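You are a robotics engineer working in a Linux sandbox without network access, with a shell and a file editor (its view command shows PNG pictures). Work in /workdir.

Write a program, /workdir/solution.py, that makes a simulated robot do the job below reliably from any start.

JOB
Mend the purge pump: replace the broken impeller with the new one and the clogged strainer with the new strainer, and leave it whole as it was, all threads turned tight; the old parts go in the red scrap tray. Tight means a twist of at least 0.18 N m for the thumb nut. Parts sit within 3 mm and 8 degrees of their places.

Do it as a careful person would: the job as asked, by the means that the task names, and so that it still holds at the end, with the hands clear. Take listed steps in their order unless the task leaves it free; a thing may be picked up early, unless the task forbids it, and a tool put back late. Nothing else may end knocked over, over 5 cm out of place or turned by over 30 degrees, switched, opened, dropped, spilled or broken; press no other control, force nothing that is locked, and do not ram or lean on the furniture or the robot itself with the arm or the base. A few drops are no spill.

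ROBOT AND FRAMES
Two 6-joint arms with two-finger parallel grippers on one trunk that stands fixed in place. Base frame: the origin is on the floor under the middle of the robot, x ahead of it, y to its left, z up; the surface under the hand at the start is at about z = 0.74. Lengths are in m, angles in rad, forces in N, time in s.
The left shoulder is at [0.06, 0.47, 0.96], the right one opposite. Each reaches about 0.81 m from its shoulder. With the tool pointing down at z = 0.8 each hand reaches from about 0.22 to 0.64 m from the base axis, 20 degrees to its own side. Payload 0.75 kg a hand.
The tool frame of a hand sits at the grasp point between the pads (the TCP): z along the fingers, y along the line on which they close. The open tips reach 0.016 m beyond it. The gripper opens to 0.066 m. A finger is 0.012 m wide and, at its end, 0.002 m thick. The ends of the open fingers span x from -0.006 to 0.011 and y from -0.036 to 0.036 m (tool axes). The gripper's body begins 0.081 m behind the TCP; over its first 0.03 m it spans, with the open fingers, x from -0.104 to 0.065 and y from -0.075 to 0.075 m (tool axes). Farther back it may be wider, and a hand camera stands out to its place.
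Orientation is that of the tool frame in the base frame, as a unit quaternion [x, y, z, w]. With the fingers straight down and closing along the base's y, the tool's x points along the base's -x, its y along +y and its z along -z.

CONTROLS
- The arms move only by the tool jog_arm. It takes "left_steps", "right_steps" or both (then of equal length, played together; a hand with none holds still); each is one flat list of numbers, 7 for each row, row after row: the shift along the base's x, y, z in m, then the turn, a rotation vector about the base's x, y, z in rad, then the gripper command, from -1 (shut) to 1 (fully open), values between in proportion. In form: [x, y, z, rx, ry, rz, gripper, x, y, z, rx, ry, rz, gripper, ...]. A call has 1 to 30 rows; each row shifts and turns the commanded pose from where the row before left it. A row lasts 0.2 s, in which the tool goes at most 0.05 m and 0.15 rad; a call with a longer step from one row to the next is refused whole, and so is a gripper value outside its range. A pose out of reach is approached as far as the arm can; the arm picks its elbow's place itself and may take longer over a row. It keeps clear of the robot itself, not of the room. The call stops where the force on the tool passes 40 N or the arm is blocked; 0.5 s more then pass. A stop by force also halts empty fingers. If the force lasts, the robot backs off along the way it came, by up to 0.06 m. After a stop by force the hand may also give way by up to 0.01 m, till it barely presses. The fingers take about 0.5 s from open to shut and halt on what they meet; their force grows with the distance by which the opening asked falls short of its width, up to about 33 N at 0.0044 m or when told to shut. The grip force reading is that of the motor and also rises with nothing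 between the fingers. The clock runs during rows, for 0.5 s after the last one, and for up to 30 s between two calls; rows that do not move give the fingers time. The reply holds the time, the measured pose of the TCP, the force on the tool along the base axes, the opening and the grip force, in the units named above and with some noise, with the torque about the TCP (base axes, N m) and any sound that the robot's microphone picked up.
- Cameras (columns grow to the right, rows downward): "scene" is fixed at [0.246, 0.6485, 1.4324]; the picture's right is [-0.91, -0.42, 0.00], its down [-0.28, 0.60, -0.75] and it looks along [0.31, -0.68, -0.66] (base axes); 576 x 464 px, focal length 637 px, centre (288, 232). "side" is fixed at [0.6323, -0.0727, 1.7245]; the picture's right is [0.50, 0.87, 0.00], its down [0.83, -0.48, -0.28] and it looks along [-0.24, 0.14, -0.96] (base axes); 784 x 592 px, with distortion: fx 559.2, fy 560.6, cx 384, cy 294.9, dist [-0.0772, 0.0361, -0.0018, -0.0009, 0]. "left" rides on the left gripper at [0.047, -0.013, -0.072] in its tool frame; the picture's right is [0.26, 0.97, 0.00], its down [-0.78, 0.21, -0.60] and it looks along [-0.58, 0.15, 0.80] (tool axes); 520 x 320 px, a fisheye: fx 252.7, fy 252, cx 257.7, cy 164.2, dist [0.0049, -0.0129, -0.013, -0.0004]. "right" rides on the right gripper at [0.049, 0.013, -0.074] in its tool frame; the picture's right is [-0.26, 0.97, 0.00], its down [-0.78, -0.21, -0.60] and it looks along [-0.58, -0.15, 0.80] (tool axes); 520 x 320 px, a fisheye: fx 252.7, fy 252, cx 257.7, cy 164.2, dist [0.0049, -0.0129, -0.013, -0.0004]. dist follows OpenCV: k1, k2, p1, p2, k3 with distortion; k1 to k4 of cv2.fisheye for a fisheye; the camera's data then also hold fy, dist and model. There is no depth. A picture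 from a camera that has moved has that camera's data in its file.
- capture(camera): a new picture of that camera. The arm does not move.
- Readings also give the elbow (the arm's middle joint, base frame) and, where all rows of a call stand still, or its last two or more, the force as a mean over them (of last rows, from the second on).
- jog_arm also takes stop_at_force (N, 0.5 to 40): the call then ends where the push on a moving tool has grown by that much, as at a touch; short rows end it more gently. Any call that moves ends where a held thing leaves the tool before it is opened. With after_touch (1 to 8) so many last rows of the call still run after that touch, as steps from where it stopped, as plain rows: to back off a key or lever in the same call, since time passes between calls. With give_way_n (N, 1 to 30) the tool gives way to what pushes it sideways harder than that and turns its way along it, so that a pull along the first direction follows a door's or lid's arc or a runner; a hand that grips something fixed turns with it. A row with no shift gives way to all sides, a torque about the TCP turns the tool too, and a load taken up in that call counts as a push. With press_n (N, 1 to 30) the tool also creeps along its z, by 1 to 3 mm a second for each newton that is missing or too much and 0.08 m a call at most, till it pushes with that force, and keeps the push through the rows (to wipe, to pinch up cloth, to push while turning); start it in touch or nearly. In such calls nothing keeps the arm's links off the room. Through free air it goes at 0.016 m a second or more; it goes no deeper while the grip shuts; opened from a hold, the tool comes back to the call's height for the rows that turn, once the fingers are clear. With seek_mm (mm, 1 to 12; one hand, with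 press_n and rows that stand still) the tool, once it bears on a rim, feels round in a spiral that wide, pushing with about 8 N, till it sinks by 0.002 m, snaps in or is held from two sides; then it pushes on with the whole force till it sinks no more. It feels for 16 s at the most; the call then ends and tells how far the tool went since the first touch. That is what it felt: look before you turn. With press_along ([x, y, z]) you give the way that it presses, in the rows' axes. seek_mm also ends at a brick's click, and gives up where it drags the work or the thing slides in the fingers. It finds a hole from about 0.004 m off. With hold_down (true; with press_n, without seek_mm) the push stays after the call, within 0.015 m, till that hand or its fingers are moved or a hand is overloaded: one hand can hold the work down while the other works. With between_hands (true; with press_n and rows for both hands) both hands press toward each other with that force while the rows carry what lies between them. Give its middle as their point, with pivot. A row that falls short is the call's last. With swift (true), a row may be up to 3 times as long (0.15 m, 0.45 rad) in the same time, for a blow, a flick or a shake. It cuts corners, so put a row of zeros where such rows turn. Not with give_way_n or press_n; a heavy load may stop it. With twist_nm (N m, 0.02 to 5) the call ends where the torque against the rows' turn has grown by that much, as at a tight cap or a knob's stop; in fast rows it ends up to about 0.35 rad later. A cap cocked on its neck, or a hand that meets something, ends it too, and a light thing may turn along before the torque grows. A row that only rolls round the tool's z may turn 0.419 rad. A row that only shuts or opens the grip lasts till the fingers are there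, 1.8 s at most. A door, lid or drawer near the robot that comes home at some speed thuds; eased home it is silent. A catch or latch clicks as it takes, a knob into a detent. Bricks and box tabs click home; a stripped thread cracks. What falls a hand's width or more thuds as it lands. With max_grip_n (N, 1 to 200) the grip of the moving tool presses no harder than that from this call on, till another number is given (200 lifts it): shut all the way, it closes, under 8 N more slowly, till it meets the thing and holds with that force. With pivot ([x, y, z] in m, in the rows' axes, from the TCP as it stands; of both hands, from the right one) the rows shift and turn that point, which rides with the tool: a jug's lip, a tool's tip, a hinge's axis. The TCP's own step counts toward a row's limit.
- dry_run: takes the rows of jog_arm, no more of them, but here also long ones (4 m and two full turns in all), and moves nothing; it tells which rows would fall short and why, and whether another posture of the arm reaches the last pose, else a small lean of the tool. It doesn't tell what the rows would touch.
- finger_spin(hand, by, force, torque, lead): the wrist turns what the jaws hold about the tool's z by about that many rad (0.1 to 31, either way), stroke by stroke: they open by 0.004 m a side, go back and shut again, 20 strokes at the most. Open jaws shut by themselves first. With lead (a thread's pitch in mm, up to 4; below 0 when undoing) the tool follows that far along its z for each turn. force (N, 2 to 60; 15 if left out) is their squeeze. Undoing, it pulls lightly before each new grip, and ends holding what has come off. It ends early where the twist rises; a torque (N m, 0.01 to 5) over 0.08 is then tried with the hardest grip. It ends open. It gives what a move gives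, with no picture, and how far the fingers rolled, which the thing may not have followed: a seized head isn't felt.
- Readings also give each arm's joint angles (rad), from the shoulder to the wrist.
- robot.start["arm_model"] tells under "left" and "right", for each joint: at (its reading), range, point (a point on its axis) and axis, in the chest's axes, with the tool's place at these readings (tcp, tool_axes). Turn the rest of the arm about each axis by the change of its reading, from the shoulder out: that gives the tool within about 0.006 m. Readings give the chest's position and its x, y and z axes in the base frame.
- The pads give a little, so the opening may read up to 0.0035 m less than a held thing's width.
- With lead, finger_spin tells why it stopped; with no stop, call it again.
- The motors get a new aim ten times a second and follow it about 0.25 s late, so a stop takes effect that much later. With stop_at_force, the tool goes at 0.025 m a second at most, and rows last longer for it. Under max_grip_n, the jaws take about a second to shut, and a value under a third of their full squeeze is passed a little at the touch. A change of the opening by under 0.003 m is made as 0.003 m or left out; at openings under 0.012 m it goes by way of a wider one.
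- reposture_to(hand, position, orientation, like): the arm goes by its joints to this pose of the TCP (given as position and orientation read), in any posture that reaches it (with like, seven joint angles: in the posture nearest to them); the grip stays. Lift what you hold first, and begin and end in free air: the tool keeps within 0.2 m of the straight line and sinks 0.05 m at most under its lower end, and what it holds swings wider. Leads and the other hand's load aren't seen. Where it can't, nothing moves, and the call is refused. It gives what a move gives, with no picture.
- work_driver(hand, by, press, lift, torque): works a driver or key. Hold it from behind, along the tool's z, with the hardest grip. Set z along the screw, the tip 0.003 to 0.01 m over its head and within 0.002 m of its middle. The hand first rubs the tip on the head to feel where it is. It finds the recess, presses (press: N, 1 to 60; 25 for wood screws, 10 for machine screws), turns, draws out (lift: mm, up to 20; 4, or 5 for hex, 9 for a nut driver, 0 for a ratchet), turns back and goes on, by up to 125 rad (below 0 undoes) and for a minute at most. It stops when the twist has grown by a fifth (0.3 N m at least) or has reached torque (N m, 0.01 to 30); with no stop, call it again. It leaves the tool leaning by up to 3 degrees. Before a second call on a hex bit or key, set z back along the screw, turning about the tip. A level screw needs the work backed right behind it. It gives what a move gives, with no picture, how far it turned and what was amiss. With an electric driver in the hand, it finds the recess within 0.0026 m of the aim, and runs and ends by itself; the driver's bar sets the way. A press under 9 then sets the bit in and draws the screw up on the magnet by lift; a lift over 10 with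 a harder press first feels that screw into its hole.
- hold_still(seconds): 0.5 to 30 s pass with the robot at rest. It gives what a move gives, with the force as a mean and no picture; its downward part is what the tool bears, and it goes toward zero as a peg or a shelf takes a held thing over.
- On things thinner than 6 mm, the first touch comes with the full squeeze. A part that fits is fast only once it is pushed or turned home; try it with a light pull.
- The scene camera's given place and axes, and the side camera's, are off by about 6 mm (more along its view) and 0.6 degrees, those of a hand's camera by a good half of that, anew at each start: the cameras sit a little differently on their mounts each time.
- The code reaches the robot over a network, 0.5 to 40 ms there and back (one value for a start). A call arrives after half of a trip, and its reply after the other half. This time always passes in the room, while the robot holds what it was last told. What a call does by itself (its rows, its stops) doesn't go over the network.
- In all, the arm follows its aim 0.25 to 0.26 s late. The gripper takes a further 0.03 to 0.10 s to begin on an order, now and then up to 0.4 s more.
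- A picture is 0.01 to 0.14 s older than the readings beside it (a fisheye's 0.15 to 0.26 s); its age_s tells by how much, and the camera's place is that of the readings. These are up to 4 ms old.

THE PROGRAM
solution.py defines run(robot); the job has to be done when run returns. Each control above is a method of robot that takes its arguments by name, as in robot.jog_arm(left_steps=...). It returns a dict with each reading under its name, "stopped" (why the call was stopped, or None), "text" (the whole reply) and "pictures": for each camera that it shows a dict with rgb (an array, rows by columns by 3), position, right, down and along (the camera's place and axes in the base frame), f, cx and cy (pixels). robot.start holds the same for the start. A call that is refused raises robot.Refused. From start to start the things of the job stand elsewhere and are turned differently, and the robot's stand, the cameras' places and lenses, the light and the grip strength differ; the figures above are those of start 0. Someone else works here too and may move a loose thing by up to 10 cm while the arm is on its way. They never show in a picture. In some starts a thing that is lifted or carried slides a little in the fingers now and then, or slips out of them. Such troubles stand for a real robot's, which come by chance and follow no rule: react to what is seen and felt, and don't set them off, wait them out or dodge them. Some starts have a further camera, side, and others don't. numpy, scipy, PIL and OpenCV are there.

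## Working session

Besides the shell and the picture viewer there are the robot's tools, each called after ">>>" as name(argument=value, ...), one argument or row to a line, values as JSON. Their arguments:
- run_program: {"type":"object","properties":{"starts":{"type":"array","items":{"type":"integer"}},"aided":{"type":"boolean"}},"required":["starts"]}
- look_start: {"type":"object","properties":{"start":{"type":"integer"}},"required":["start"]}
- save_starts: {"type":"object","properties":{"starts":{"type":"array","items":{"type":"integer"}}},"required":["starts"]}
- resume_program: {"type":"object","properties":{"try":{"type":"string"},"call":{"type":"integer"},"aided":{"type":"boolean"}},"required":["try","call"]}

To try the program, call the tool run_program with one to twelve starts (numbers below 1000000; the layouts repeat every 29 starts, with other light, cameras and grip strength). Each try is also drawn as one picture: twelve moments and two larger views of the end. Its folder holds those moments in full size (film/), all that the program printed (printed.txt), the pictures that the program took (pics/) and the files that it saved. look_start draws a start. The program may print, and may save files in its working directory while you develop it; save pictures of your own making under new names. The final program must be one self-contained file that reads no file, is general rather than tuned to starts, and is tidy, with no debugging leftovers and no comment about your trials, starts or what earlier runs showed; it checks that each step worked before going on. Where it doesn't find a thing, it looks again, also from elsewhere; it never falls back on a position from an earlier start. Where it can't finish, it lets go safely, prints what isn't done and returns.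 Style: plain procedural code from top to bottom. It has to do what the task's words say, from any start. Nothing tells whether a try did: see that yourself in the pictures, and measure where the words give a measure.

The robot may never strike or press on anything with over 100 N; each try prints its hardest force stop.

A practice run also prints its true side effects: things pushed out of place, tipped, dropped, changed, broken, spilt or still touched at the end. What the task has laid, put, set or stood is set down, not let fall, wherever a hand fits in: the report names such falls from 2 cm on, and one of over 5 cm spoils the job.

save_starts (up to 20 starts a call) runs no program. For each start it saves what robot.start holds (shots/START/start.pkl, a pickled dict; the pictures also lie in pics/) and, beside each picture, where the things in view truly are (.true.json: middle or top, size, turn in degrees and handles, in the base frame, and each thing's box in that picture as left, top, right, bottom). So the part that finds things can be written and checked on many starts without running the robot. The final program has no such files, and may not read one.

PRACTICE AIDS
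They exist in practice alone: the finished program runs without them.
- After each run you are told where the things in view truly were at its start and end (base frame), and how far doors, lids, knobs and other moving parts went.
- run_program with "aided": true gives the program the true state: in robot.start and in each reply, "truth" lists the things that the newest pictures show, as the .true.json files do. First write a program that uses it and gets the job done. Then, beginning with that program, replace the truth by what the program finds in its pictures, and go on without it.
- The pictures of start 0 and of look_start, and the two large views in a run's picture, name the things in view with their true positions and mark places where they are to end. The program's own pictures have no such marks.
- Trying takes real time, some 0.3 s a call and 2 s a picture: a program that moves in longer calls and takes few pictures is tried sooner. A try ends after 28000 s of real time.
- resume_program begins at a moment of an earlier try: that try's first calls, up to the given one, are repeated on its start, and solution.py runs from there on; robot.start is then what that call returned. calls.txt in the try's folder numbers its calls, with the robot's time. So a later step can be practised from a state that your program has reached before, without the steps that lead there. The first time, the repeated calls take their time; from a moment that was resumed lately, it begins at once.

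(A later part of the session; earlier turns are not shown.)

```bash
cd /workdir; cat src/f_steps.py; cat src/c_look.py
```

```text
# ---------------------------------------------------------------- the steps of the job

def begin(robot):
    job.robot, job.reply, job.rounds, job.pump_known = robot, robot.start, 0, False
    arm_doubt = [0.015, 0.012, 0.015, 0.04, 0.04, 0.025] + [0.0004, 0.0004, 0.0006] + [0.003] * 3
    job.state, job.doubt = np.zeros(27), np.diag(2 * arm_doubt + [0.03, 0.03, 0.2]) ** 2
    for index, hand in enumerate(HANDS):
        side = SIDE[hand]
        axes = [[0.2566 * side, -0.7758, -0.5764], [0.9665, 0.2058 * side, 0.1532 * side],
                [0, -0.5964, 0.8027]]
        arms[hand] = SimpleNamespace(model=arm_model(robot.start, hand), opening=OPEN, held=None,
                                     load=0, parked=False, calibrated=False, wood=np.zeros(3),
                                     mount=pose(square(axes), [0.0485, -0.0128 * side, -0.0745]))
        # At the start the tool hangs a little under the pose that it is told to hold.
        told = pose(DOWN @ rot([0.0033 * side, -0.0014, 0.0032 * side]), robot.start[hand + "_position"])
        arms[hand].aim = inverse(hand, raised(told, 0.0074), joints(hand))
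        # The joints' errors mostly cancel at the fingertips.
        slopes, at_work = np.zeros((3, 27)), np.array([0.9, 0.7, 1.1, 0, 1.35, 0])
        slopes[:, 12 * index:12 * index + 6] = forward(hand, at_work)[1][:3]
        learn(slopes, np.zeros(3), [0.004] * 3)
    list_parts()


def list_parts():
    """The fingertips grip that far over a part's foot; at the height of entry its foot meets the
    pump; rests are the tilts at which it may come to lie."""
    def part(name, shape, where, hand, kind, **more):
        usual = SimpleNamespace(pose=None, owner=None, rise=0.0, aside=(0, 0), play=0.0,
                                overhang=0.0, inset=0.0035, depth=0.0, turn=np.pi / 2)
        return altered(usual, name=name, shape=shape, where=where, hand=hand, **kind, **more)

    impeller = dict(kind="impeller", width=0.013, opening=0.027, grip=0.017, entry=0.071,
                    seat=(-0.0215, 0, 0.054), rests=(0, 0.5, 2.27))
    strainer = dict(kind="strainer", width=0.023, opening=0.035, grip=0.019, entry=0.066,
                    seat=(0.029, 0, 0.054), rests=(0, 0.8, np.pi / 2))
    nut = dict(kind="nut", width=0.0247, opening=0.034, grip=0.009, entry=0.0885, inset=0.0,
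               rests=(0, 0.82, np.pi / 2, np.pi))
    cover = dict(kind="cover", grip=0.013, entry=0.0885, play=0.0012, overhang=0.02,
                 rests=(0, -2.27, 2.27, np.pi))
    end = dict(kind="end", width=0.056, opening=OPEN, grip=-0.012)
    # Each hand takes the cover by the dome on its side; the cover's frame stands under that dome.
    job.domes = [part("cover", shifted(COVER, -x, 0, 0), "pump", hand, cover, seat=(x, 0, 0.066),
                      width=size, opening=size + 0.012)
                 for hand, x, size in (("right", 0.029, 0.0343), ("left", -0.022, 0.026))]
    job.cover = altered(job.domes[0])
    job.ends = [part("pump", COVER[:1], "pump", hand, end, seat=(-SIDE[hand] * 0.05, 0, 0.066))
                for hand in HANDS]
    job.nuts = [part(hand + " nut", NUT, "pump", hand, nut, seat=(-SIDE[hand] * STUD, 0, 0.074))
                for hand in HANDS]
    job.old = [part("broken impeller", impeller_shape("brown", "grime"), "pump", None, impeller),
               part("clogged strainer", strainer_shape("brown", "grime"), "pump", None, strainer)]
    job.new = [part("new impeller", impeller_shape("white", "ivory"), "lost", None, impeller),
               part("new strainer", strainer_shape("white", "ivory"), "lost", None, strainer)]
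    job.parts = [job.cover, *job.nuts, *job.old, *job.new]
    job.tray = part("scrap tray", TRAY, "lost", None, dict(kind="tray"))


def find(thing, views):
    """Find a thing. A part that has fallen, or a nut that is too far off, is laid out anew."""
    found = thing.pose = search(thing, views)
    middle = apply(found, middle_of(thing.shape))
    if thing.where == "lost" and (thing.kind != "nut" or reach(thing.hand, middle) < EASY_REACH + 0.01):
        thing.where, thing.pose = "board", level(*found[:3, 3], yaw_of(found))
    else:
        scrapped = any(thing is old for old in job.old) and distance(TRAY, job.tray.pose, middle) == 0
        thing.where = "tray" if scrapped else "fallen"
        stand_up(thing)


def missing(*states):
    return [thing for thing in [job.tray] + job.parts if thing.where in states]


def find_things():
    """Find whatever is not where it was known to be."""
    for arm in arms.values():
        if arm.held and arm.held.owner:
            lay_down(arm.held)
    if not job.pump_known:
        find_pump()
    for part in missing("fallen"):
        look_in_seat(part)
    for _ in range(6):
        if not missing("lost", "fallen"):
            return
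        views = look_around()
        find_board(views)
        for thing in missing("lost") + missing("fallen"):
            find(thing, views)
    raise Trouble("a fallen part does not come to stand")


def get_bearings():
    for hand in HANDS:
        park(hand)
    find_things()
    job.home = pump()


def bring_within_reach():
    find_things()
    for _ in range(3):
        if nut_reach(pump()) > 0.56:
            shift_pump(handy_pose())
    if nut_reach(pump()) > 0.57:
        raise Trouble("the pump is still too far off")
    vars(job.cover).update(vars(min(job.domes, key=lean_on_pump)))


def fetch(part, lean=0.0):
    """Get the part into its hand, wherever it is."""
    find_things()
    lean = max(lean, lean_on_pump(part))
    if part.where == "pump":
        found = reach_on_pump(part, yaw_on_pump(part), lean)
        take_hold(part, unscrew(part) if part.kind == "nut" else found)
        draw_out(part)
    elif part.where != "hand":
        take_from_board(part, lean)


def lay_aside(part):
    find_things()
    if part.where != "board":
        fetch(part)
        set_down(part, free_spot(part), "board")
        see_loose(part.hand, part, 0.003)


def place_in_tray(hand):
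    """A place on the tray's floor with room round it, and the yaw from which to come."""
    spots = [(0.025, 0), (-0.025, 0), (0.03, 0.02), (0.03, -0.02), (-0.03, 0.02), (-0.03, -0.02)]
    places = apply(job.tray.pose, [(x, y, 0.004) for x, y in spots])
    place = places[np.argmax(np.minimum(room_at(places, job.tray), 0.03))]
    return place, outward(hand, place)


def scrap(part):
    find_things()
    if part.where != "tray":
        hand = part.hand = part.hand or job.tray.hand
        fetch(part, lean_for(hand, *place_in_tray(hand)))
        travel(hand, carrying(part, raised(job.tray.pose, 0.1), place_in_tray(hand)[1]))
        see_loose(hand, job.tray, 0.007)
        place, yaw = place_in_tray(hand)
        set_down(part, level(*place[:2], BOARD + 0.004, yaw - np.pi / 2), "fallen")
        see_lying(part, 0.003)      # till it shows in the tray, it counts as fallen
        part.where = "tray"


def fit(part):
    fetch(part)
    fit_in(part)


def screw_on(nut):
    find_things()
    if nut.where == "pump":
        reach_on_pump(nut, yaw_on_pump(nut), 0)
    else:
        fit(nut)
    screw_down(nut)


def pump_at_home():
    change = gap(job.home, pump())
    return norm(change[:3]) < 0.03 and abs(change[5]) < 0.3


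def put_back():
    find_things()
    if not pump_at_home():
        shift_pump(job.home)
    if not pump_at_home():
        raise Trouble("the pump is not yet back in its place")
    for hand in working_first():
        park(hand)


def recover(hand):
    """After a trouble: note what has slipped, and bring the hand up into free air."""
    arm = arms[hand]
    part, arm.load = arm.held, 0
    if part and not grips(part):
        part, arm.held = part.owner or part, None
        part.where, part.pose = "fallen", tool(hand) @ arm.hold
    elif part and foot_height(part, pump()) < part.entry - 0.003:
        if norm(foot(part, seat_of(part, pump()))[:2]) < 0.005:
            let_go(part, "pump")
    relax(hand)
    if not arm.held and arm.opening == 0:
        send(hand, [min(OPEN, width(hand) + 0.01)])
    move(hand, overhead(tool(hand)), speed=0.06)


def carry_out(name, step, *things):
    """Try a step a few times; tell whether it worked."""
    for attempt in range(7):
        try:
            for hand in working_first() if attempt else ():
                recover(hand)
            step(*things)
            return True
        except (Trouble, job.robot.Refused) as trouble:
            print(f"Trouble trying to {name}: {trouble}")
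    return False


def withdraw():
    for hand in working_first():
        recover(hand)
        part = arms[hand].held
        if part and part.owner:
            lay_down(part, (0, 0))
        elif part:
            set_down(part, free_spot(part), "board")
        park(hand)


def run(robot):
    begin(robot)
    steps = [("find the pump and the parts", get_bearings),
             ("slide the pump within reach of both hands", bring_within_reach)]
    steps += [(f"take off the {part.name}", lay_aside, part) for part in job.nuts + [job.cover]]
    for old, new in zip(job.old, job.new):
        steps += [(f"put the {old.name} in the tray", scrap, old), (f"fit the {new.name}", fit, new)]
    steps += [("fit the cover", fit, job.cover)]
    steps += [(f"screw the {nut.name} tight", screw_on, nut) for nut in job.nuts]
    steps += [("put the pump back in its place", put_back)]
    while steps and carry_out(*steps[0]):
        steps.pop(0)
    if steps:
        carry_out("let go safely", withdraw)
        print("Not done: " + "; ".join(step[0] for step in steps))
    else:
        print("The pump is mended.")
# ---------------------------------------------------------------- measuring from close by

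# Green, red over green, and green over blue: their ranges as logarithms, relative to the board.
TINTS = {"brass": ((-3, -0.3, 0.22), (1, 0.35, 2)),
         "brown": ((-3, -0.08, -0.1), (-0.35, 0.25, 0.35)),
         "white": ((-0.55, -0.22, -0.35), (1, 0, -0.12)),
         "grey": ((-1, -0.25, -0.37), (1, -0.05, -0.15))}


def look(hand):
    """A view less the fingers and what they hold; this also measures how that sits in them."""
    arm, view, frame = arms[hand], snap(hand), tool(hand)
    part = arm.held
    if not part:
        return view
    if not grips(part):
        raise Trouble(f"the {part.name} is no longer between the fingers")
    doubt, guess, best = np.array([0.0025, 0.0004, 0.0025, 0.02, 0.05, 0.03]), frame @ arm.hold, 0.3
    for doubt in (doubt, doubt * [2.5, 1, 2.5, 1, 4, 1]):
        found, score = locate(view, part.shape, guess, doubt, frame @ level(0, 0, 0.013), "any")
        if score > best:
            arm.hold, best = inv(frame) @ found, score + 0.1
        if score > 0.5:
            break
    return without(view, frame @ arm.hold, hulls_of(part.shape))


def grips(part):
    return abs(width(part.hand) - part.width) < 0.003


def flat(doubt):
    """The doubts about the pose of a thing that stands on the board."""
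    return [doubt, doubt, 0.0005 + 0.25 * doubt, 0.005, 0.005, 8 * doubt]


def see_loose(hand, thing, doubt):
    """The pose of a thing on the board as the hand sees it now."""
    found, score = locate(look(hand), thing.shape, thing.pose, flat(doubt))
    if score < 0.4:
        thing.where = "lost"
        raise Trouble(f"the {thing.name} does not show where it was")
    thing.pose = level(*found[:3, 3], yaw_of(found))
    return thing.pose


def see_lying(part, doubt):
    """The pose of a part that lies anyhow and on any ground, as its hand sees it now."""
    tilt = 0.1 if doubt > 0.005 else 0.01
    doubts = [doubt] * 3 + [tilt, tilt, 1e-6 if part.shape[0].round else tilt]
    pivot = part.pose @ level(*middle_of(part.shape))
    part.pose, score = locate(look(part.hand), part.shape, part.pose, doubts, pivot, "any")
    if score < 0.3:
        raise Trouble(f"the {part.name} does not show where it lay")
    return part.pose


def tinted(view, part, frame):
    """Whether the view shows the part's own colour where it would lie, and another one round it."""
    points, (low, high) = np.vstack(hulls_of(part.shape[:1])), TINTS[part.shape[0].top]
    spots = pixels(view.picture, apply(inv(view.pose) @ frame, points))
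    rim = cv2.convexHull(np.float32(spots))[:, 0] - spots.mean(0)
    spots = spots.mean(0) + rim * np.reshape([0.3, 0.55, 0.8, 1.4, 1.7], (5, 1, 1))
    red, green, blue = np.log((sample(view.rgb, spots) + 8) / (view.wood + 8)).T
    tint = np.transpose([green, red - green, green - blue])
    own = ((tint > low) & (tint < high)).all(-1) * sample(view.clear, spots)
    apart = norm((tint[3:] - np.median(tint[:3], axis=(0, 1))) / [0.25, 0.08, 0.1], axis=-1) > 1
    return own[:3].mean() > 0.45 and apart.mean() > 0.7


def see_pump(hand, doubt):
    """The pump's pose as the hand sees it now. This also teaches the arm's errors."""
    view, frame = look(hand), tool(hand)
    least = 0.35 if arms[hand].held or doubt < 0.004 else 0.42
    for doubt in (doubt, 0.012):
        found, score = locate(view, pump_shape(), pump(), [doubt] * 3 + [5 * doubt] * 3, frame)
        if score > 0.45:
            break
        pump_may_have_moved(0.01)
    if score < least:
        job.pump_known = False
        raise Trouble("the pump does not show where it was")
    first, slopes = 12 * HANDS.index(hand), np.zeros((6, 27))
    slopes[:, first:first + 6] = true_forward(hand, joints(hand))[1]
    slopes[:, first + 6:first + 12] = np.kron(np.eye(2), frame[:3, :3])
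    slopes[[0, 1, 5], [24, 25, 26]] = -1
    slopes[:3, 26] = np.cross(frame[:3, 3] - pump()[:3, 3], [0, 0, 1])
    pump_may_have_moved(0.0005)
    learn(slopes, gap(pump() @ inv(found) @ frame, frame), [0.0006] * 3 + [0.003] * 3)
    correction = tool(hand) @ mount(hand) @ inv(view.pose)
    if arms[hand].held:
        arms[hand].hold = inv(tool(hand)) @ correction @ frame @ arms[hand].hold
    view.pose, job.view = correction @ view.pose, view
    return correction @ found


def pump_may_have_moved(by=0.003):
    job.doubt[24:, 24:] += np.diag([by, by, 6 * by]) ** 2


def seat_of(part, pump_pose, height=None):
    return pump_pose @ level(part.seat[0], 0, part.seat[2] + part.rise if height is None else height)


def see_nut(nut):
    """The pump's pose, and how high the nut stands over the cover."""
    pump_may_have_moved()
    found = see_pump(nut.hand, 0.003)
    doubt = [1e-4, 1e-4, 0.002, 0.002, 0.002, 1e-6]
    frame = locate(job.view, NUT, seat_of(nut, found), doubt, ground="any")[0]
    return found, (inv(found) @ frame)[2, 3] - nut.seat[2]


def loose_things():
    return [thing for thing in job.parts + [job.tray] if thing.where in ("board", "tray")]


def known_shapes():
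    return [(pump_shape(), pump())] + [(thing.shape, thing.pose) for thing in loose_things()]
```

```bash
cd /workdir; cat /tmp/l.py /tmp/f.py; python3 /tmp/l.py 038_start158 280 500; ls runs/038_start158 runs/038_start158/film
```

```text
import sys,glob,json,os
run=sys.argv[1]; lo,hi=int(sys.argv[2]),int(sys.argv[3])
caps=[l.split() for l in open(f'/workdir/runs/{run}/calls.txt') if 'capture' in l]
fs=sorted((f for f in glob.glob(f'/workdir/runs/{run}/pics/*.json') if not os.path.basename(f).startswith('000')),key=lambda f:int(os.path.basename(f).split('_')[0]))
print(len(caps),len(fs))
for c,f in zip(caps,fs):
    n=int(os.path.basename(f).split('_')[0])
    if lo<=n<=hi:
        j=json.load(open(f)); print(os.path.basename(f)[:-5],'call',c[0],c[1],j['position'],[round(x,2) for x in j['along']])
import sys,cv2,numpy as np,glob
run=sys.argv[1]; ims=[]
for n in sys.argv[2:]:
    f=glob.glob(f'/workdir/runs/{run}/pics/{int(n):03d}_*.png')[0]; im=cv2.imread(f); im=(255*(im/255.)**.75).astype(np.uint8); cv2.putText(im,n,(3,15),0,.5,(0,255,0),1); ims.append(im)
ims+=[0*ims[0]]*(-len(ims)%3); cv2.imwrite('/workdir/dev/show.png',np.vstack([np.hstack(ims[i:i+3]) for i in range(0,len(ims),3)]))
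96 96
281_right call 239 419.9 [0.4656, -0.1028, 0.9304] [-0.33, 0.45, -0.83]
286_right call 244 427.3 [0.4644, -0.1054, 0.9513] [-0.33, 0.45, -0.83]
289_right call 247 435.5 [0.2948, -0.0484, 0.8888] [0.2, 0.59, -0.78]
296_right call 253 442.0 [0.2967, -0.0492, 0.8767] [0.2, 0.58, -0.79]
299_right call 256 448.1 [0.3695, -0.0196, 0.9558] [0.76, -0.11, -0.64]
301_right call 258 449.6 [0.3684, -0.0192, 0.931] [0.76, -0.1, -0.64]
305_right call 262 454.2 [0.3696, -0.0185, 0.9093] [0.76, -0.1, -0.65]
313_right call 269 464.5 [0.3678, -0.02, 0.9391] [0.77, -0.1, -0.64]
316_right call 272 470.7 [0.2739, -0.1852, 0.8848] [0.76, 0.06, -0.65]
322_right call 278 477.1 [0.2724, -0.1842, 0.8735] [0.75, 0.06, -0.66]
325_right call 281 482.2 [0.3714, -0.0252, 0.9429] [0.62, 0.54, -0.56]
327_right call 283 483.9 [0.3708, -0.0257, 0.9146] [0.63, 0.54, -0.56]
330_right call 286 487.3 [0.3719, -0.0243, 0.8905] [0.62, 0.53, -0.57]
336_right call 291 494.5 [0.3714, -0.0249, 0.9128] [0.63, 0.54, -0.56]
339_right call 294 499.1 [0.4333, -0.2226, 0.9346] [0.79, 0.24, -0.56]
342_right call 297 502.6 [0.4313, -0.2476, 0.8841] [0.79, 0.25, -0.57]
348_right call 303 509.2 [0.4309, -0.2457, 0.8709] [0.78, 0.25, -0.58]
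353_left call 307 519.5 [0.4703, 0.1435, 0.8997] [0.68, -0.35, -0.65]
359_left call 313 528.0 [0.1941, 0.2242, 1.0475] [0.6, 0.1, -0.79]
361_left call 315 530.8 [0.2819, 0.0521, 1.0471] [0.6, 0.1, -0.8]
363_left call 317 533.5 [0.4053, 0.2028, 1.0453] [0.6, 0.11, -0.79]
366_right call 320 539.5 [0.1951, -0.2219, 1.0429] [0.63, -0.15, -0.76]
368_right call 322 542.3 [0.2832, -0.0507, 1.0423] [0.62, -0.16, -0.76]
370_right call 324 545.1 [0.4069, -0.2034, 1.0412] [0.62, -0.18, -0.76]
374_left call 327 553.8 [0.454, 0.1088, 0.935] [0.71, -0.44, -0.55]
377_left call 330 557.9 [0.5183, 0.112, 0.8723] [0.56, -0.75, -0.34]
379_left call 332 559.2 [0.5178, 0.1129, 0.8441] [0.56, -0.75, -0.35]
381_left call 334 561.7 [0.5167, 0.1116, 0.8228] [0.57, -0.75, -0.35]
384_left call 337 564.6 [0.5159, 0.1134, 0.83] [0.56, -0.75, -0.36]
387_left call 340 569.4 [0.3654, 0.0664, 0.939] [0.68, -0.64, -0.37]
389_left call 342 571.5 [0.3717, 0.0692, 0.9041] [0.67, -0.64, -0.37]
395_left call 348 577.9 [0.3707, 0.0684, 0.8837] [0.67, -0.64, -0.38]
398_left call 350 580.6 [0.368, 0.0711, 0.9037] [0.66, -0.64, -0.38]
406_left call 358 589.1 [0.3665, 0.0703, 0.885] [0.69, -0.67, -0.27]
408_left call 360 590.9 [0.3667, 0.0729, 0.8918] [0.69, -0.67, -0.27]
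416_left call 368 599.6 [0.3648, 0.0749, 0.8772] [0.7, -0.69, -0.18]
418_left call 370 601.4 [0.3638, 0.076, 0.8847] [0.7, -0.69, -0.18]
423_left call 375 606.7 [0.3649, 0.0749, 0.8749] [0.73, -0.67, -0.15]
425_left call 377 608.5 [0.3642, 0.0762, 0.8802] [0.72, -0.68, -0.15]
431_left call 382 613.6 [0.3619, 0.0762, 0.8698] [0.78, -0.62, -0.11]
433_left call 384 615.4 [0.3604, 0.0759, 0.8762] [0.77, -0.62, -0.11]
444_left call 395 627.5 [0.3613, 0.08, 0.9117] [0.71, -0.7, -0.07]
446_left call 397 629.7 [0.363, 0.0821, 0.8792] [0.73, -0.68, -0.08]
454_left call 405 640.5 [0.3699, 0.045, 0.9005] [0.84, -0.06, -0.53]
456_left call 407 643.1 [0.3702, 0.0469, 0.9104] [0.81, -0.09, -0.58]
464_left call 414 652.5 [0.364, 0.0477, 0.8945] [0.89, -0.14, -0.44]
466_left call 416 655.1 [0.3655, 0.0463, 0.9079] [0.84, -0.11, -0.54]
473_left call 423 665.0 [0.3643, 0.0449, 0.8964] [0.88, -0.1, -0.45]
475_left call 425 667.4 [0.3579, 0.0501, 0.898] [0.89, -0.21, -0.41]
498_left call 447 694.4 [0.435, 0.3065, 0.8321] [0.92, -0.37, -0.12]
runs/038_start158:
calls.txt
film
film.png
pics
printed.txt
solution.py

runs/038_start158/film:
00_0s.png
01_36s.png
02_60s.png
03_96s.png
04_123s.png
05_175s.png
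06_219s.png
07_303s.png
08_377s.png
09_519s.png
10_611s.png
11_709s.png
```

```bash
cd /workdir; python3 /tmp/f.py 038_start158 381 384 387 389 395 398 406 408 416 423 431 446
```

```text
(no output)
```

View /workdir/dev/show.png

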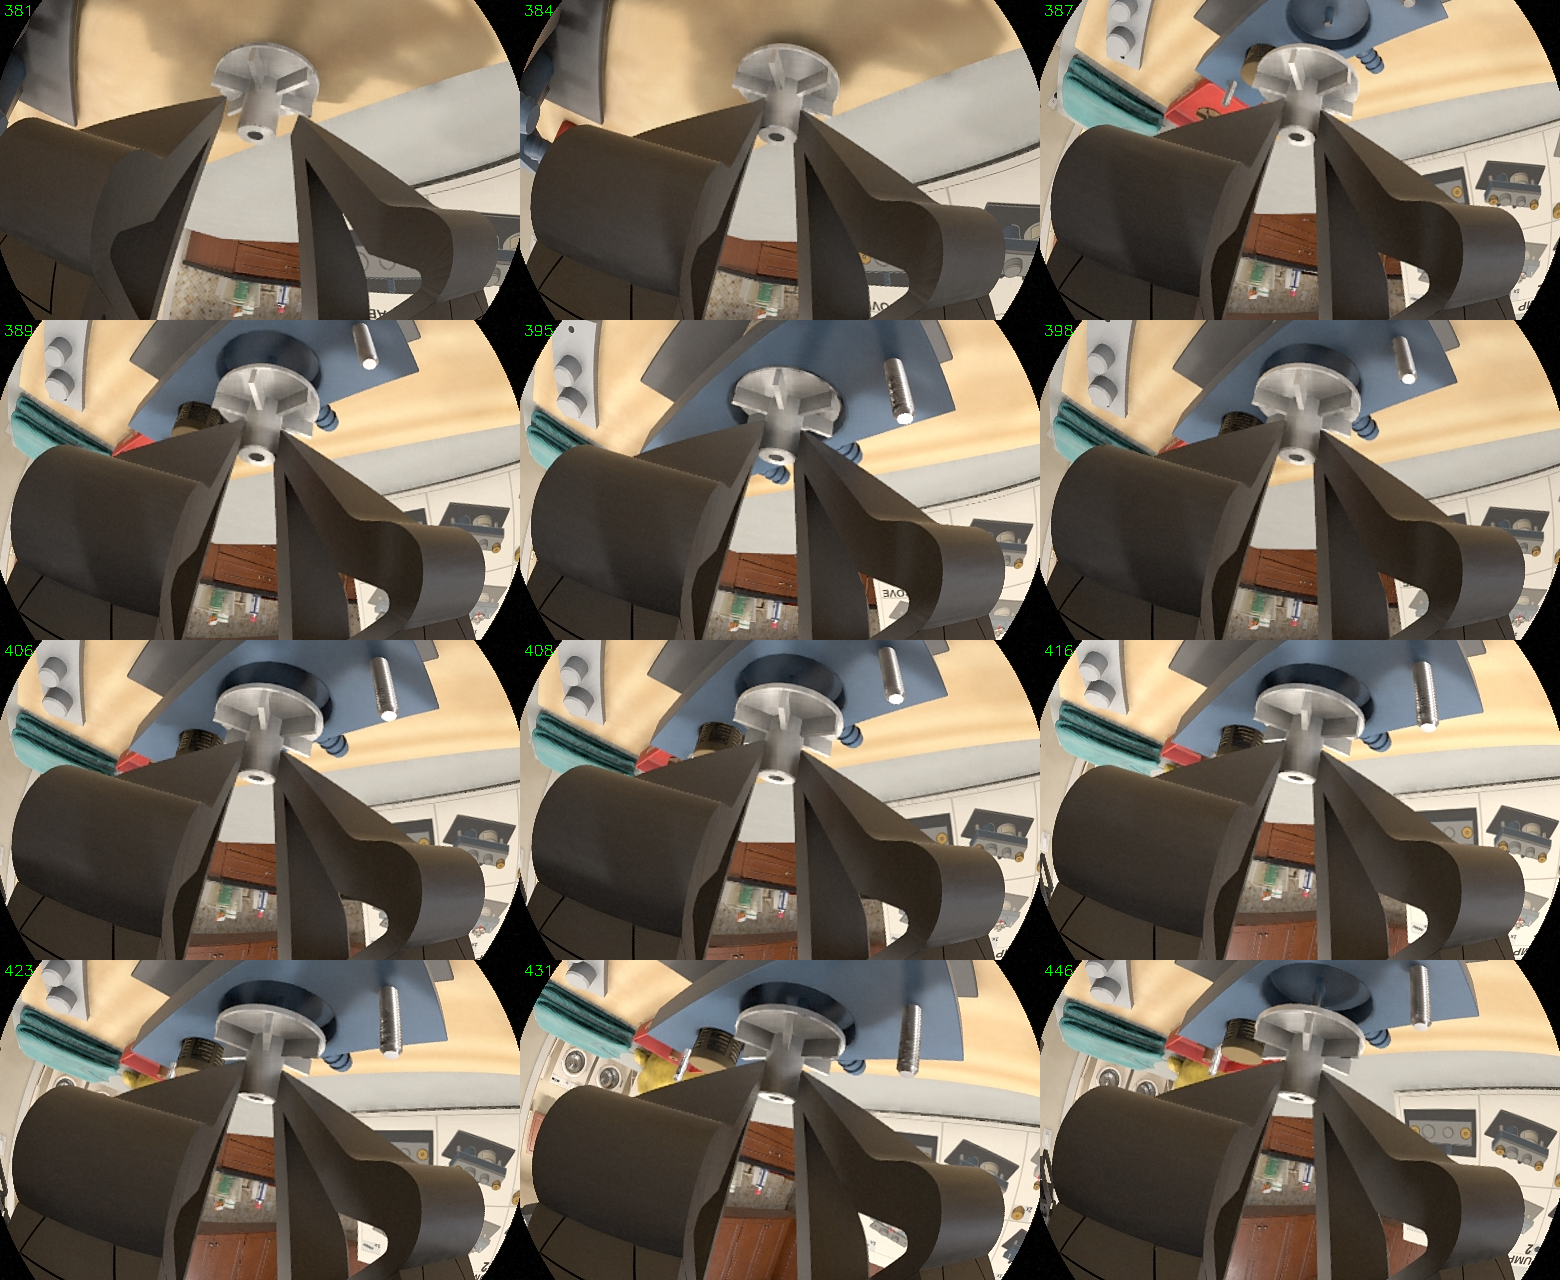

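```bash
cd /workdir; python3 /tmp/f.py 038_start158 444 454 456 464 466 473 475 498; cat dev/wrap.py; cat dev/hc.py | head -40; ls runs | tail -20
```

```text
"""development wrapper: logging, marks, resume"""
import sys,glob,types,pickle,time,traceback,os
import numpy as np, cv2
def source(): return ''.join(open(f).read() for f in sorted(glob.glob('/workdir/src/[a-z]_*.py'))).rstrip()+'\n'
def load(path=None):
    P=types.ModuleType('P')
    if path: open(path,'w').write(source())
    exec(compile(source(),os.path.abspath(path or 'P.py'),'exec'),P.__dict__); return P
mm=lambda v:' '.join('%.1f'%(x*1000) for x in np.ravel(v))
D=types.SimpleNamespace(n=0,k=0,truth=None,log=[],fits=[],pics=[])
class Recorder:
    def __init__(s,robot): s.robot=robot; s.start=robot.start; s.Refused=robot.Refused
    def __getattr__(s,name):
        def f(**kw):
            r=getattr(s.robot,name)(**kw); D.n+=1
            if name=='capture':
                D.truth=r.get('truth'); p=r['pictures'][kw['camera']]; p['n']=D.n; p['truth']=D.truth; p['cam']=kw['camera']
            else:
                D.log.append((D.n,name,kw,r)); odd=[l for l in r['text'].split('\n') if any(w in l for w in('reach','sound','heard','stopped'))]
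                if odd or r['stopped']: print('  !',D.n,r['stopped'],odd)
            return r
        return f
def draw(P,view,solids,T,f=2,ground='wood'):
    im=(255*(view.picture['rgb']/255.)**.75).astype(np.uint8); im=cv2.resize(im,None,fx=f,fy=f,interpolation=cv2.INTER_CUBIC)
    fit=P.refine(view,P.outline(solids,ground),P.inv(view.pose)@T,np.eye(4),np.full(6,1e-9),np.zeros(6),(2.5,))
    if fit.score:
        for u,w in zip(P.pixels(view.picture,P.apply(P.inv(view.pose)@T,fit.points)),fit.weight): cv2.circle(im,tuple(int(round(v*16)) for v in (u+.5)*f-.5),16 if f>1.5 else 8,(0,255,0) if w>.35 else (255,0,0),-1,cv2.LINE_AA,4)
    return im
def true(name,near=None):
    c=[t for t in D.truth or [] if name in t['name'] and 'tilt' in t]
    if near is not None: c.sort(key=lambda t:np.linalg.norm(np.array(t['centre'])-near))
    return c[0] if c else None
def tname(p): return 'thumb nut' if 'nut' in p.name else p.name
def tstr(t): return '%s y%d t%d'%(' '.join('%d'%round(x*1000) for x in t['centre']),t['yaw'],t['tilt']) if t else ''
def hook(P):
    loc=P.locate
    def locate(view,solids,guess,doubt,pivot=None,ground='wood'):
        T,s=loc(view,solids,guess,doubt,pivot,ground); who=sys._getframe(1).f_code.co_name
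        D.fits.append(dict(n=D.n,who=who,picture=view.picture,pose=view.pose,clear=np.packbits(view.clear),solids=solids,guess=guess,doubt=doubt,pivot=pivot,ground=ground,T=T,score=s))
        e=P.gap(T,guess); print('   fit',D.n,who,'%.2f'%s,'d',mm(e[:3]),'|',' '.join('%d'%round(x*1000) for x in e[3:]),'at',mm(T[:3,3])); return T,s
    P.locate=locate
    def note(tag,hand,found=None,*more):
        r=P.job.reply; a=P.arms[hand]; s=''
        if a.held and found is not None:
            R=P.inv(found)@P.tool(hand)@a.hold; s='foot %s tilt %s yaw %d'%(mm(R[:3,3]-a.held.seat),mm(R[:2,2]),P.yaw_of(R)*1000 if a.held is P.job.cover else 0)
        elif found is not None: s='tip '+mm(P.apply(P.inv(found)@P.tool(hand),[0,0,.016]))
        print(' ',D.n,tag,s,'defl',*np.round((a.aim-P.aim_for(hand,P.joints(hand)))*1000).astype(int),'w',mm(P.width(hand)),'Fz',r[hand+'_wrist_force'][2],'M',r[hand+'_ft_torque'][2],*more)
    P.note=note
    def spy(name):
        f=getattr(P,name)
        def g(*a,**k):
            T,s=f(*a,**k); print('   spot',D.n,sys._getframe(1).f_code.co_name,'%.2f'%s,mm(T[:2,3]),'%d'%np.degrees(P.yaw_of(T))); return T,s
        setattr(P,name,g)
    spy('best_pose')
    co=P.carry_out
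    def carry_out(name,*a):
        ok=co(name,*a); D.k+=1; print('STEP',name,ok); mark(P,'%d'%D.k); return ok
    P.carry_out=carry_out
def mark(P,tag):
    pickle.dump(({k:v for k,v in vars(P.job).items() if k!='robot'},P.arms,D.n),open(f'state_{tag}.pkl','wb'))
    print('MARK',tag,D.n,'t',P.job.reply['time'],'|',*['%s %s;'%(t['name'].replace('purge pump ','')[:9],tstr(t)) for t in D.truth or [] if 'tilt' in t and 'shirt' not in t['name']])
def restore(P,robot,f):
    s,a,D.n=pickle.load(open(f,'rb')); vars(P.job).update(s); P.arms.update(a); P.job.robot=robot
def probe(robot,main):
    robot=Recorder(robot); t=time.time(); out=sys.stdout; sys.stdout=open('out.txt','w',1); P=load('P.py'); hook(P)
    try: main(P,robot)
    except Exception: print(traceback.format_exc()[-900:])
    finally: pickle.dump((D.log,D.fits),open('log.pkl','wb')); print('real %d cpu %d'%(time.time()-t,time.process_time())); sys.stdout=out
def from_truth(P,T=None):
    D.truth=T or D.truth; j=P.job
    for p in j.new+[j.tray]:
        t=true(p.name)
        if t and p.where in('board','lost'): p.where='board'; p.pose=P.level(*t['centre'][:2],P.BOARD,np.radians(t['yaw'])); p.hand=min(P.HANDS,key=lambda h:P.reach(h,p.pose[:3,3]))
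    t=true('board'); j.board=P.level(*t['centre'][:2],P.BOARD,np.radians(t['yaw']))
def fits(run): return pickle.load(open(f'/workdir/runs/{run}/log.pkl','rb'))[1]
def view(P,f):
    v=P.view_of(f['picture']); v.pose=f['pose']; v.clear=np.unpackbits(f['clear'])[:v.clear.size].reshape(v.clear.shape); return v
import sys,time; sys.path.insert(0,'/workdir/dev')
from wrap import *
P=load(); restore(P,None,'/workdir/runs/027_start304/state_1.pkl'); j=P.job
j.state[24:]=0.438,0.02,np.radians(-92); j.board=P.level(.43,.03,P.BOARD,-np.pi/2); j.tray.pose=P.level(.5,-.205,P.BOARD,-np.pi/2)
for p in j.new: p.where='pump'
for p,y in zip(j.old,(-.18,-.23)): p.where='tray'; p.pose=P.level(.5,y,P.BOARD+.004)
def case(part,x,y,tilt,turn):
    f=P.pose(P.rot([0,0,turn])@P.rot([tilt,0,0]),0)@P.level(*-P.middle_of(part.shape)); part.pose=P.level(x,y,P.BOARD)@P.raised(f,-P.lowest(part.shape,f)); was=part.where; part.where='fallen'; t=time.time()
    try:
        h,g=P.choose_handle(part); hold=P.inv(g)@h.pose; pts=P.apply(g,P.hand_points(h.opening)); off=P.inside_board(pts)<-.02
        tl,ln=min((P.tilt_of(P.tips_at(0,0,l)@hold),l) for l in np.linspace(*P.LEANS,55))
        s=P.free_spot(h,P.LEANS if tl>.3 and h.kind!='end' else [ln,0]); q=P.apply(P.grasp(h,s,P.yaw_of(s)+h.turn,ln),P.hand_points(h.opening)); o2=P.inside_board(q)<-.02
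        print('%-9s %.3f %.3f t%.2f'%(part.kind,x,y,tilt),h.hand[0],h.kind[0],'g%.0f d%.0f'%(h.grip*1e3,h.depth*1e3),'z',np.round(g[:3,2],2),'y',np.round(g[:2,1],2),'left %.2f'%tl,'offlow %.0f'%(1e3*(pts[off,2].min(initial=1)-P.BOARD)),'spot',np.round(s[:2,3],2),'%.0f'%(1e3*(q[o2,2].min(initial=1)-P.BOARD)),'%.1fs'%(time.time()-t))
    except P.Trouble as e: print('%-9s %.3f %.3f t%.2f'%(part.kind,x,y,tilt),e)
    part.where=was
n=j.nuts[1]
case(n,.420,-.186,np.pi,0); case(n,.42,-.186,.82,0); case(n,.42,-.186,.82,1.57); case(n,.42,-.186,1.57,0); case(n,.423,-.186,1.57,1.57)
r=np.random.default_rng(1)
for k in range(int(sys.argv[1])):
    part=[n,n,j.new[0],j.new[1],j.cover][k%5]
    while True:
        x,y=r.uniform(.28,.58),r.uniform(-.27,.33)
        if P.room_at(np.array([x,y,P.BOARD+.005]),part)>(.05 if part is j.cover else part.shape[0].half[1]): break
    part.hand='left' if y>0 else 'right'
    case(part,x,y,r.choice(part.rests[1:]),r.uniform(0,6.28))
037_start312
037_start313
037_start314
037_start315
037_start316
037_start317
037_start318
037_start319
038_start147
038_start148
038_start149
038_start150
038_start151
038_start152
038_start153
038_start154
038_start155
038_start156
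038_start157
038_start158
```

View /workdir/dev/show.png

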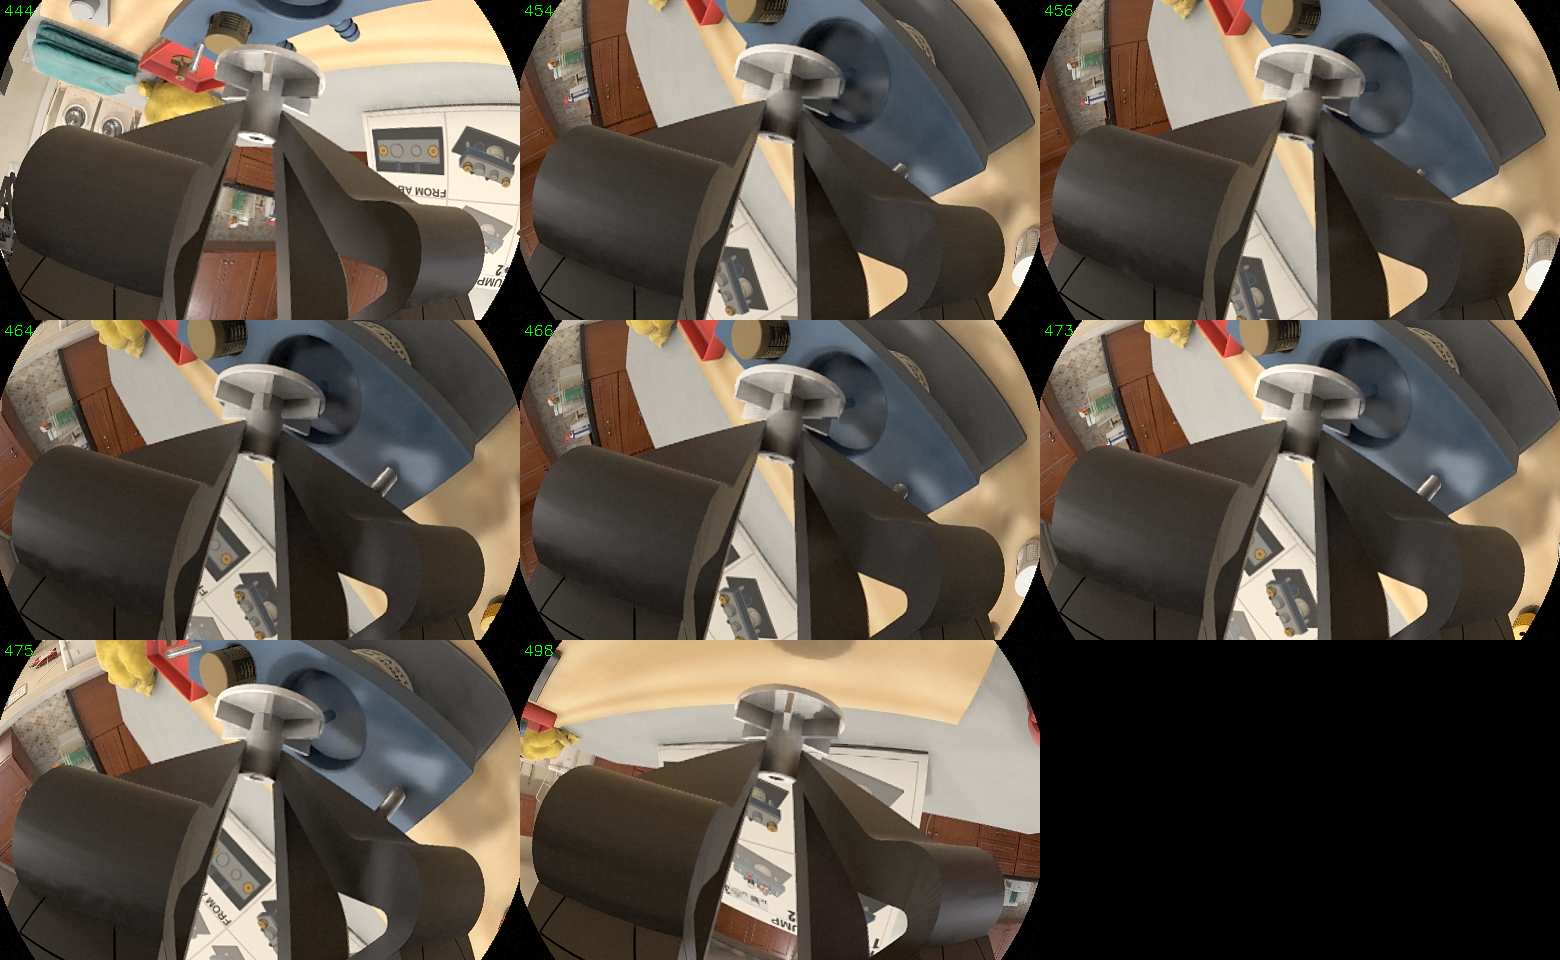

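View /workdir/runs/038_start158/film.png

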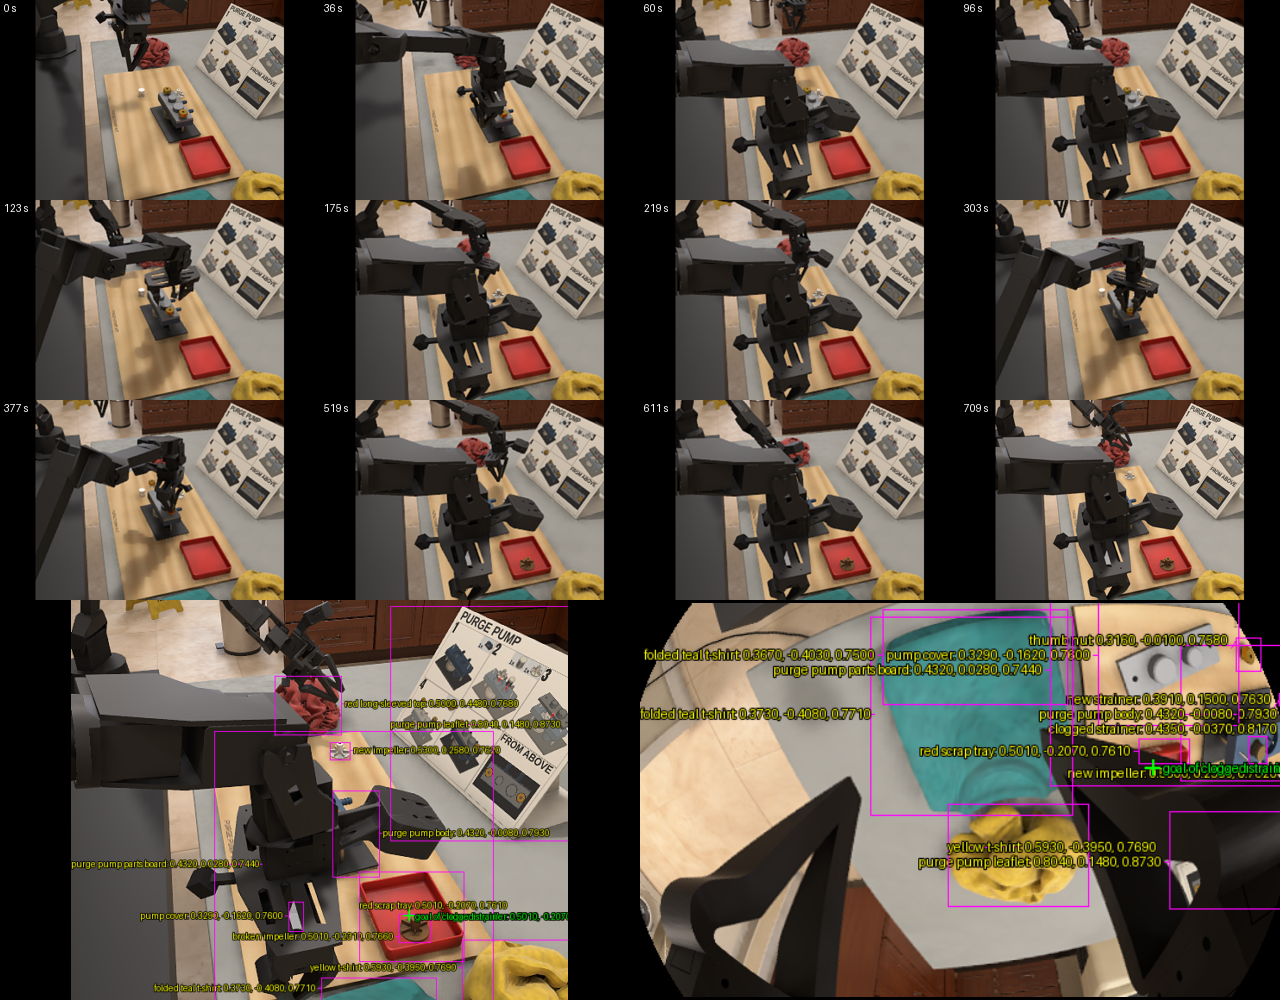

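```bash
cd /workdir; sed -n 1,140p src/b_vision.py; cat runs/038_start158/pics/395_left.json; ls runs/*/out.txt | wc -l
```

```text
# ---------------------------------------------------------------- cameras

def pixels(picture, points):
    """Where points, given in a hand camera's frame, lie in its picture."""
    radius = np.hypot(points[..., 0], points[..., 1]) + 1e-12
    angle = np.arctan2(radius, points[..., 2])
    k1, k2, k3, k4 = picture["dist"]
    a2 = np.minimum(angle * angle, 1.7)
    scale = angle * (1 + a2 * (k1 + a2 * (k2 + a2 * (k3 + a2 * k4)))) / radius
    return np.stack([picture["cx"] + picture["f"] * points[..., 0] * scale,
                     picture["cy"] + picture["fy"] * points[..., 1] * scale], -1)


def sample(image, spots):
    spots = spots.astype(np.float32)
    return cv2.remap(image, spots[..., 0], spots[..., 1], cv2.INTER_LINEAR,
                     borderMode=cv2.BORDER_REPLICATE)


def view_of(picture):
    """A picture with its brightness and warmth, and the pixels that count."""
    soft = cv2.GaussianBlur(picture["rgb"].astype(np.float32), (0, 0), 0.7)
    clear = np.zeros(soft.shape[:2], np.uint8)
    clear[2:-2, 2:-2] = 1
    rows, columns = np.indices(clear.shape)
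    clear[np.hypot(columns - picture["cx"], rows - picture["cy"]) > 1.037 * picture["f"]] = 0
    return SimpleNamespace(picture=picture, clear=clear, rgb=soft,
                           tones=np.dstack([soft.mean(2), soft[..., 0] - soft[..., 2]]))


def without(view, frame, hulls):
    """The view, less what these convex hulls cover of it."""
    covered = np.zeros_like(view.clear)
    for hull in hulls:
        points = apply(inv(view.pose) @ frame, hull)
        if points[:, 2].min() > 0:
            corners = np.round(pixels(view.picture, points)).astype(np.int32)
            cv2.fillConvexPoly(covered, cv2.convexHull(corners), 1)
    covered = cv2.dilate(covered, np.ones((7, 7), np.uint8))
    return altered(view, clear=view.clear * (1 - covered))


def snap(hand):
    view = view_of(job.robot.capture(camera=hand)["pictures"][hand])
    view.pose, view.wood = tool(hand) @ mount(hand), arms[hand].wood
    return without(view, view.pose @ inv(arms[hand].mount), finger_hulls(width(hand)))


# ---------------------------------------------------------------- shapes

# The ranges of brightness and of warmth; where two do not overlap, their edge has a known sign.
PAINT = {
    "any": (0, 255, -2, 2), "dark": (0, 39, -2, 2), "well": (0, 49, -2, 2),
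    "wood": (90, 255, 0.25, 0.7), "plate": (10, 85, -0.12, 0.1), "steel": (0, 255, -0.1, 0.3),
    "blue": (10, 110, -0.7, -0.13), "deck": (50, 170, -0.7, -0.13), "flank": (10, 49, -0.7, -0.13),
    "grey": (75, 220, -0.25, 0.03), "shade": (30, 74, -0.2, 0.2),
    "brass": (40, 255, 0.1, 2), "knurl": (20, 200, 0.4, 2), "red": (20, 89, 0.8, 2),
    "white": (171, 255, -0.1, 0.2), "ivory": (40, 170, -0.1, 0.6),
    "brown": (40, 89, 0.1, 2), "grime": (20, 89, 0.1, 2),
}


def box(x, y, half_x, half_y, low, high, top="any", side="any", lines="tbv"):
    """An upright solid. The lines that show are those at its top, its bottom, or vertical."""
    return SimpleNamespace(round=False, middle=np.array([x, y]), half=np.array([half_x, half_y]),
                           low=low, high=high, top=top, side=side, lines=lines)


def drum(x, radius, low, high, top="any", side="any", lines="tbv"):
    return altered(box(x, 0, radius, radius, low, high, top, side, lines), round=True)


def hole(x, radius, height, paint="dark"):
    return drum(x, radius, height - 0.002, height + 1e-5, paint, paint, "t")


def hole_beneath(x, radius):
    return drum(x, radius, -1e-5, 0.001, "dark", "dark", "")


def shifted(solids, x, y, z):
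    return [altered(solid, middle=solid.middle + [x, y], low=solid.low + z, high=solid.high + z)
            for solid in solids]


def impeller_shape(top, side):
    return [drum(0, 0.021, 0, 0.002, top, side, "t"), drum(0, 0.0069, 0, 0.026, top, side, "t"),
            hole(0, 0.0025, 0.026), hole_beneath(0, 0.0025)]


def strainer_shape(top, side):
    return [drum(0, 0.012, 0, 0.028, top, side)]


NUT = [drum(0, 0.013, 0.0077, 0.0185, "brass", "knurl"), hole(0, 0.0028, 0.0185),
       drum(0, 0.006, 0, 0.0077, "brass", "knurl", "bv"), hole_beneath(0, 0.0035)]
COVER = [box(0, 0, 0.08, 0.027, 0, 0.008, "grey", "shade", "t"),
         drum(-0.022, 0.0133, 0.008, 0.0215, "grey", "shade", "bv"),
         drum(-0.022, 0.0115, 0.008, 0.023, "grey", "shade", "t"),
         drum(0.029, 0.0174, 0.008, 0.0215, "grey", "shade", "bv"),
         drum(0.029, 0.0156, 0.008, 0.023, "grey", "shade", "t"),
         hole_beneath(-0.022, 0.009), hole_beneath(0.029, 0.013)]
TRAY = [box(0, 0, 0.065, 0.055, 0, 0.025, "red", "red", "tb")]
TRAY_WALLS = [box(0.063 * x, 0.053 * y, 0.002 if x else 0.065, 0.002 if y else 0.055, 0, 0.025)
              for x, y in ((-1, 0), (1, 0), (0, -1), (0, 1))]
PUMP_BASE = [box(0, 0, 0.0914, 0.0544, 0.0042, 0.0072, "plate", "plate", "tb"),
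             drum(-0.022, 0.024, 0, 0.0455, "any", "any", ""),
             drum(0.028, 0.016, 0, 0.0455, "blue", "blue", ""),
             box(-0.022, 0.04, 0.006, 0.014, 0.05, 0.063, "any", "any", ""),
             box(0.022, 0.04, 0.006, 0.014, 0.05, 0.063, "any", "any", ""),
             drum(-STUD, 0.0026, 0.066, 0.088, "steel", "steel", ""),
             drum(STUD, 0.0026, 0.066, 0.088, "steel", "steel", "")]
PUMP_SHUT = [box(0, 0, 0.0795, 0.0284, 0.0455, 0.069, "blue", "blue", "bv")]
PUMP_OPEN = [box(0, 0, 0.0795, 0.0286, 0.046, 0.066, "deck", "flank"),
             hole(-0.0215, 0.0225, 0.066, "well"), hole(0.029, 0.013, 0.066, "well")]


def pump_shape():
    """The pump with the parts that are on it now."""
    solids = PUMP_BASE + (PUMP_SHUT if job.cover.where == "pump" else PUMP_OPEN)
    for part in job.parts:
        if part.where == "pump":
            solids = solids + shifted(part.shape, *np.add(part.seat, [*part.aside, part.rise]))
    return solids


def hulls_of(solids):
    """Convex pieces, short enough to stay convex in a fisheye's picture."""
    hulls, angles = [], np.linspace(0, 2 * np.pi, 24, endpoint=False)
    strips = [list(product((x, x + 0.25), (-1, -0.5, 0, 0.5, 1))) for x in np.arange(-1, 1, 0.25)]
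    for solid in solids:
        rings = [np.c_[np.cos(angles), np.sin(angles)]] if solid.round else strips
        hulls += [[(*spot, z) for spot in solid.middle + solid.half * ring
                   for z in (solid.low, solid.high)] for ring in rings]
    return hulls


def middle_of(solids):
    return np.array([*solids[0].middle, max(solid.high for solid in solids) / 2])

{"position": [0.3707, 0.0684, 0.8837], "right": [0.6443, 0.7517, -0.1412], "down": [0.3777, -0.1521, 0.9133], "along": [0.665, -0.6418, -0.382], "f": 252.7, "cx": 257.7, "cy": 164.2, "fy": 252.0, "dist": [0.0049, -0.0129, -0.013, -0.0004], "model": "fisheye", "age_s": 0.181}123
```

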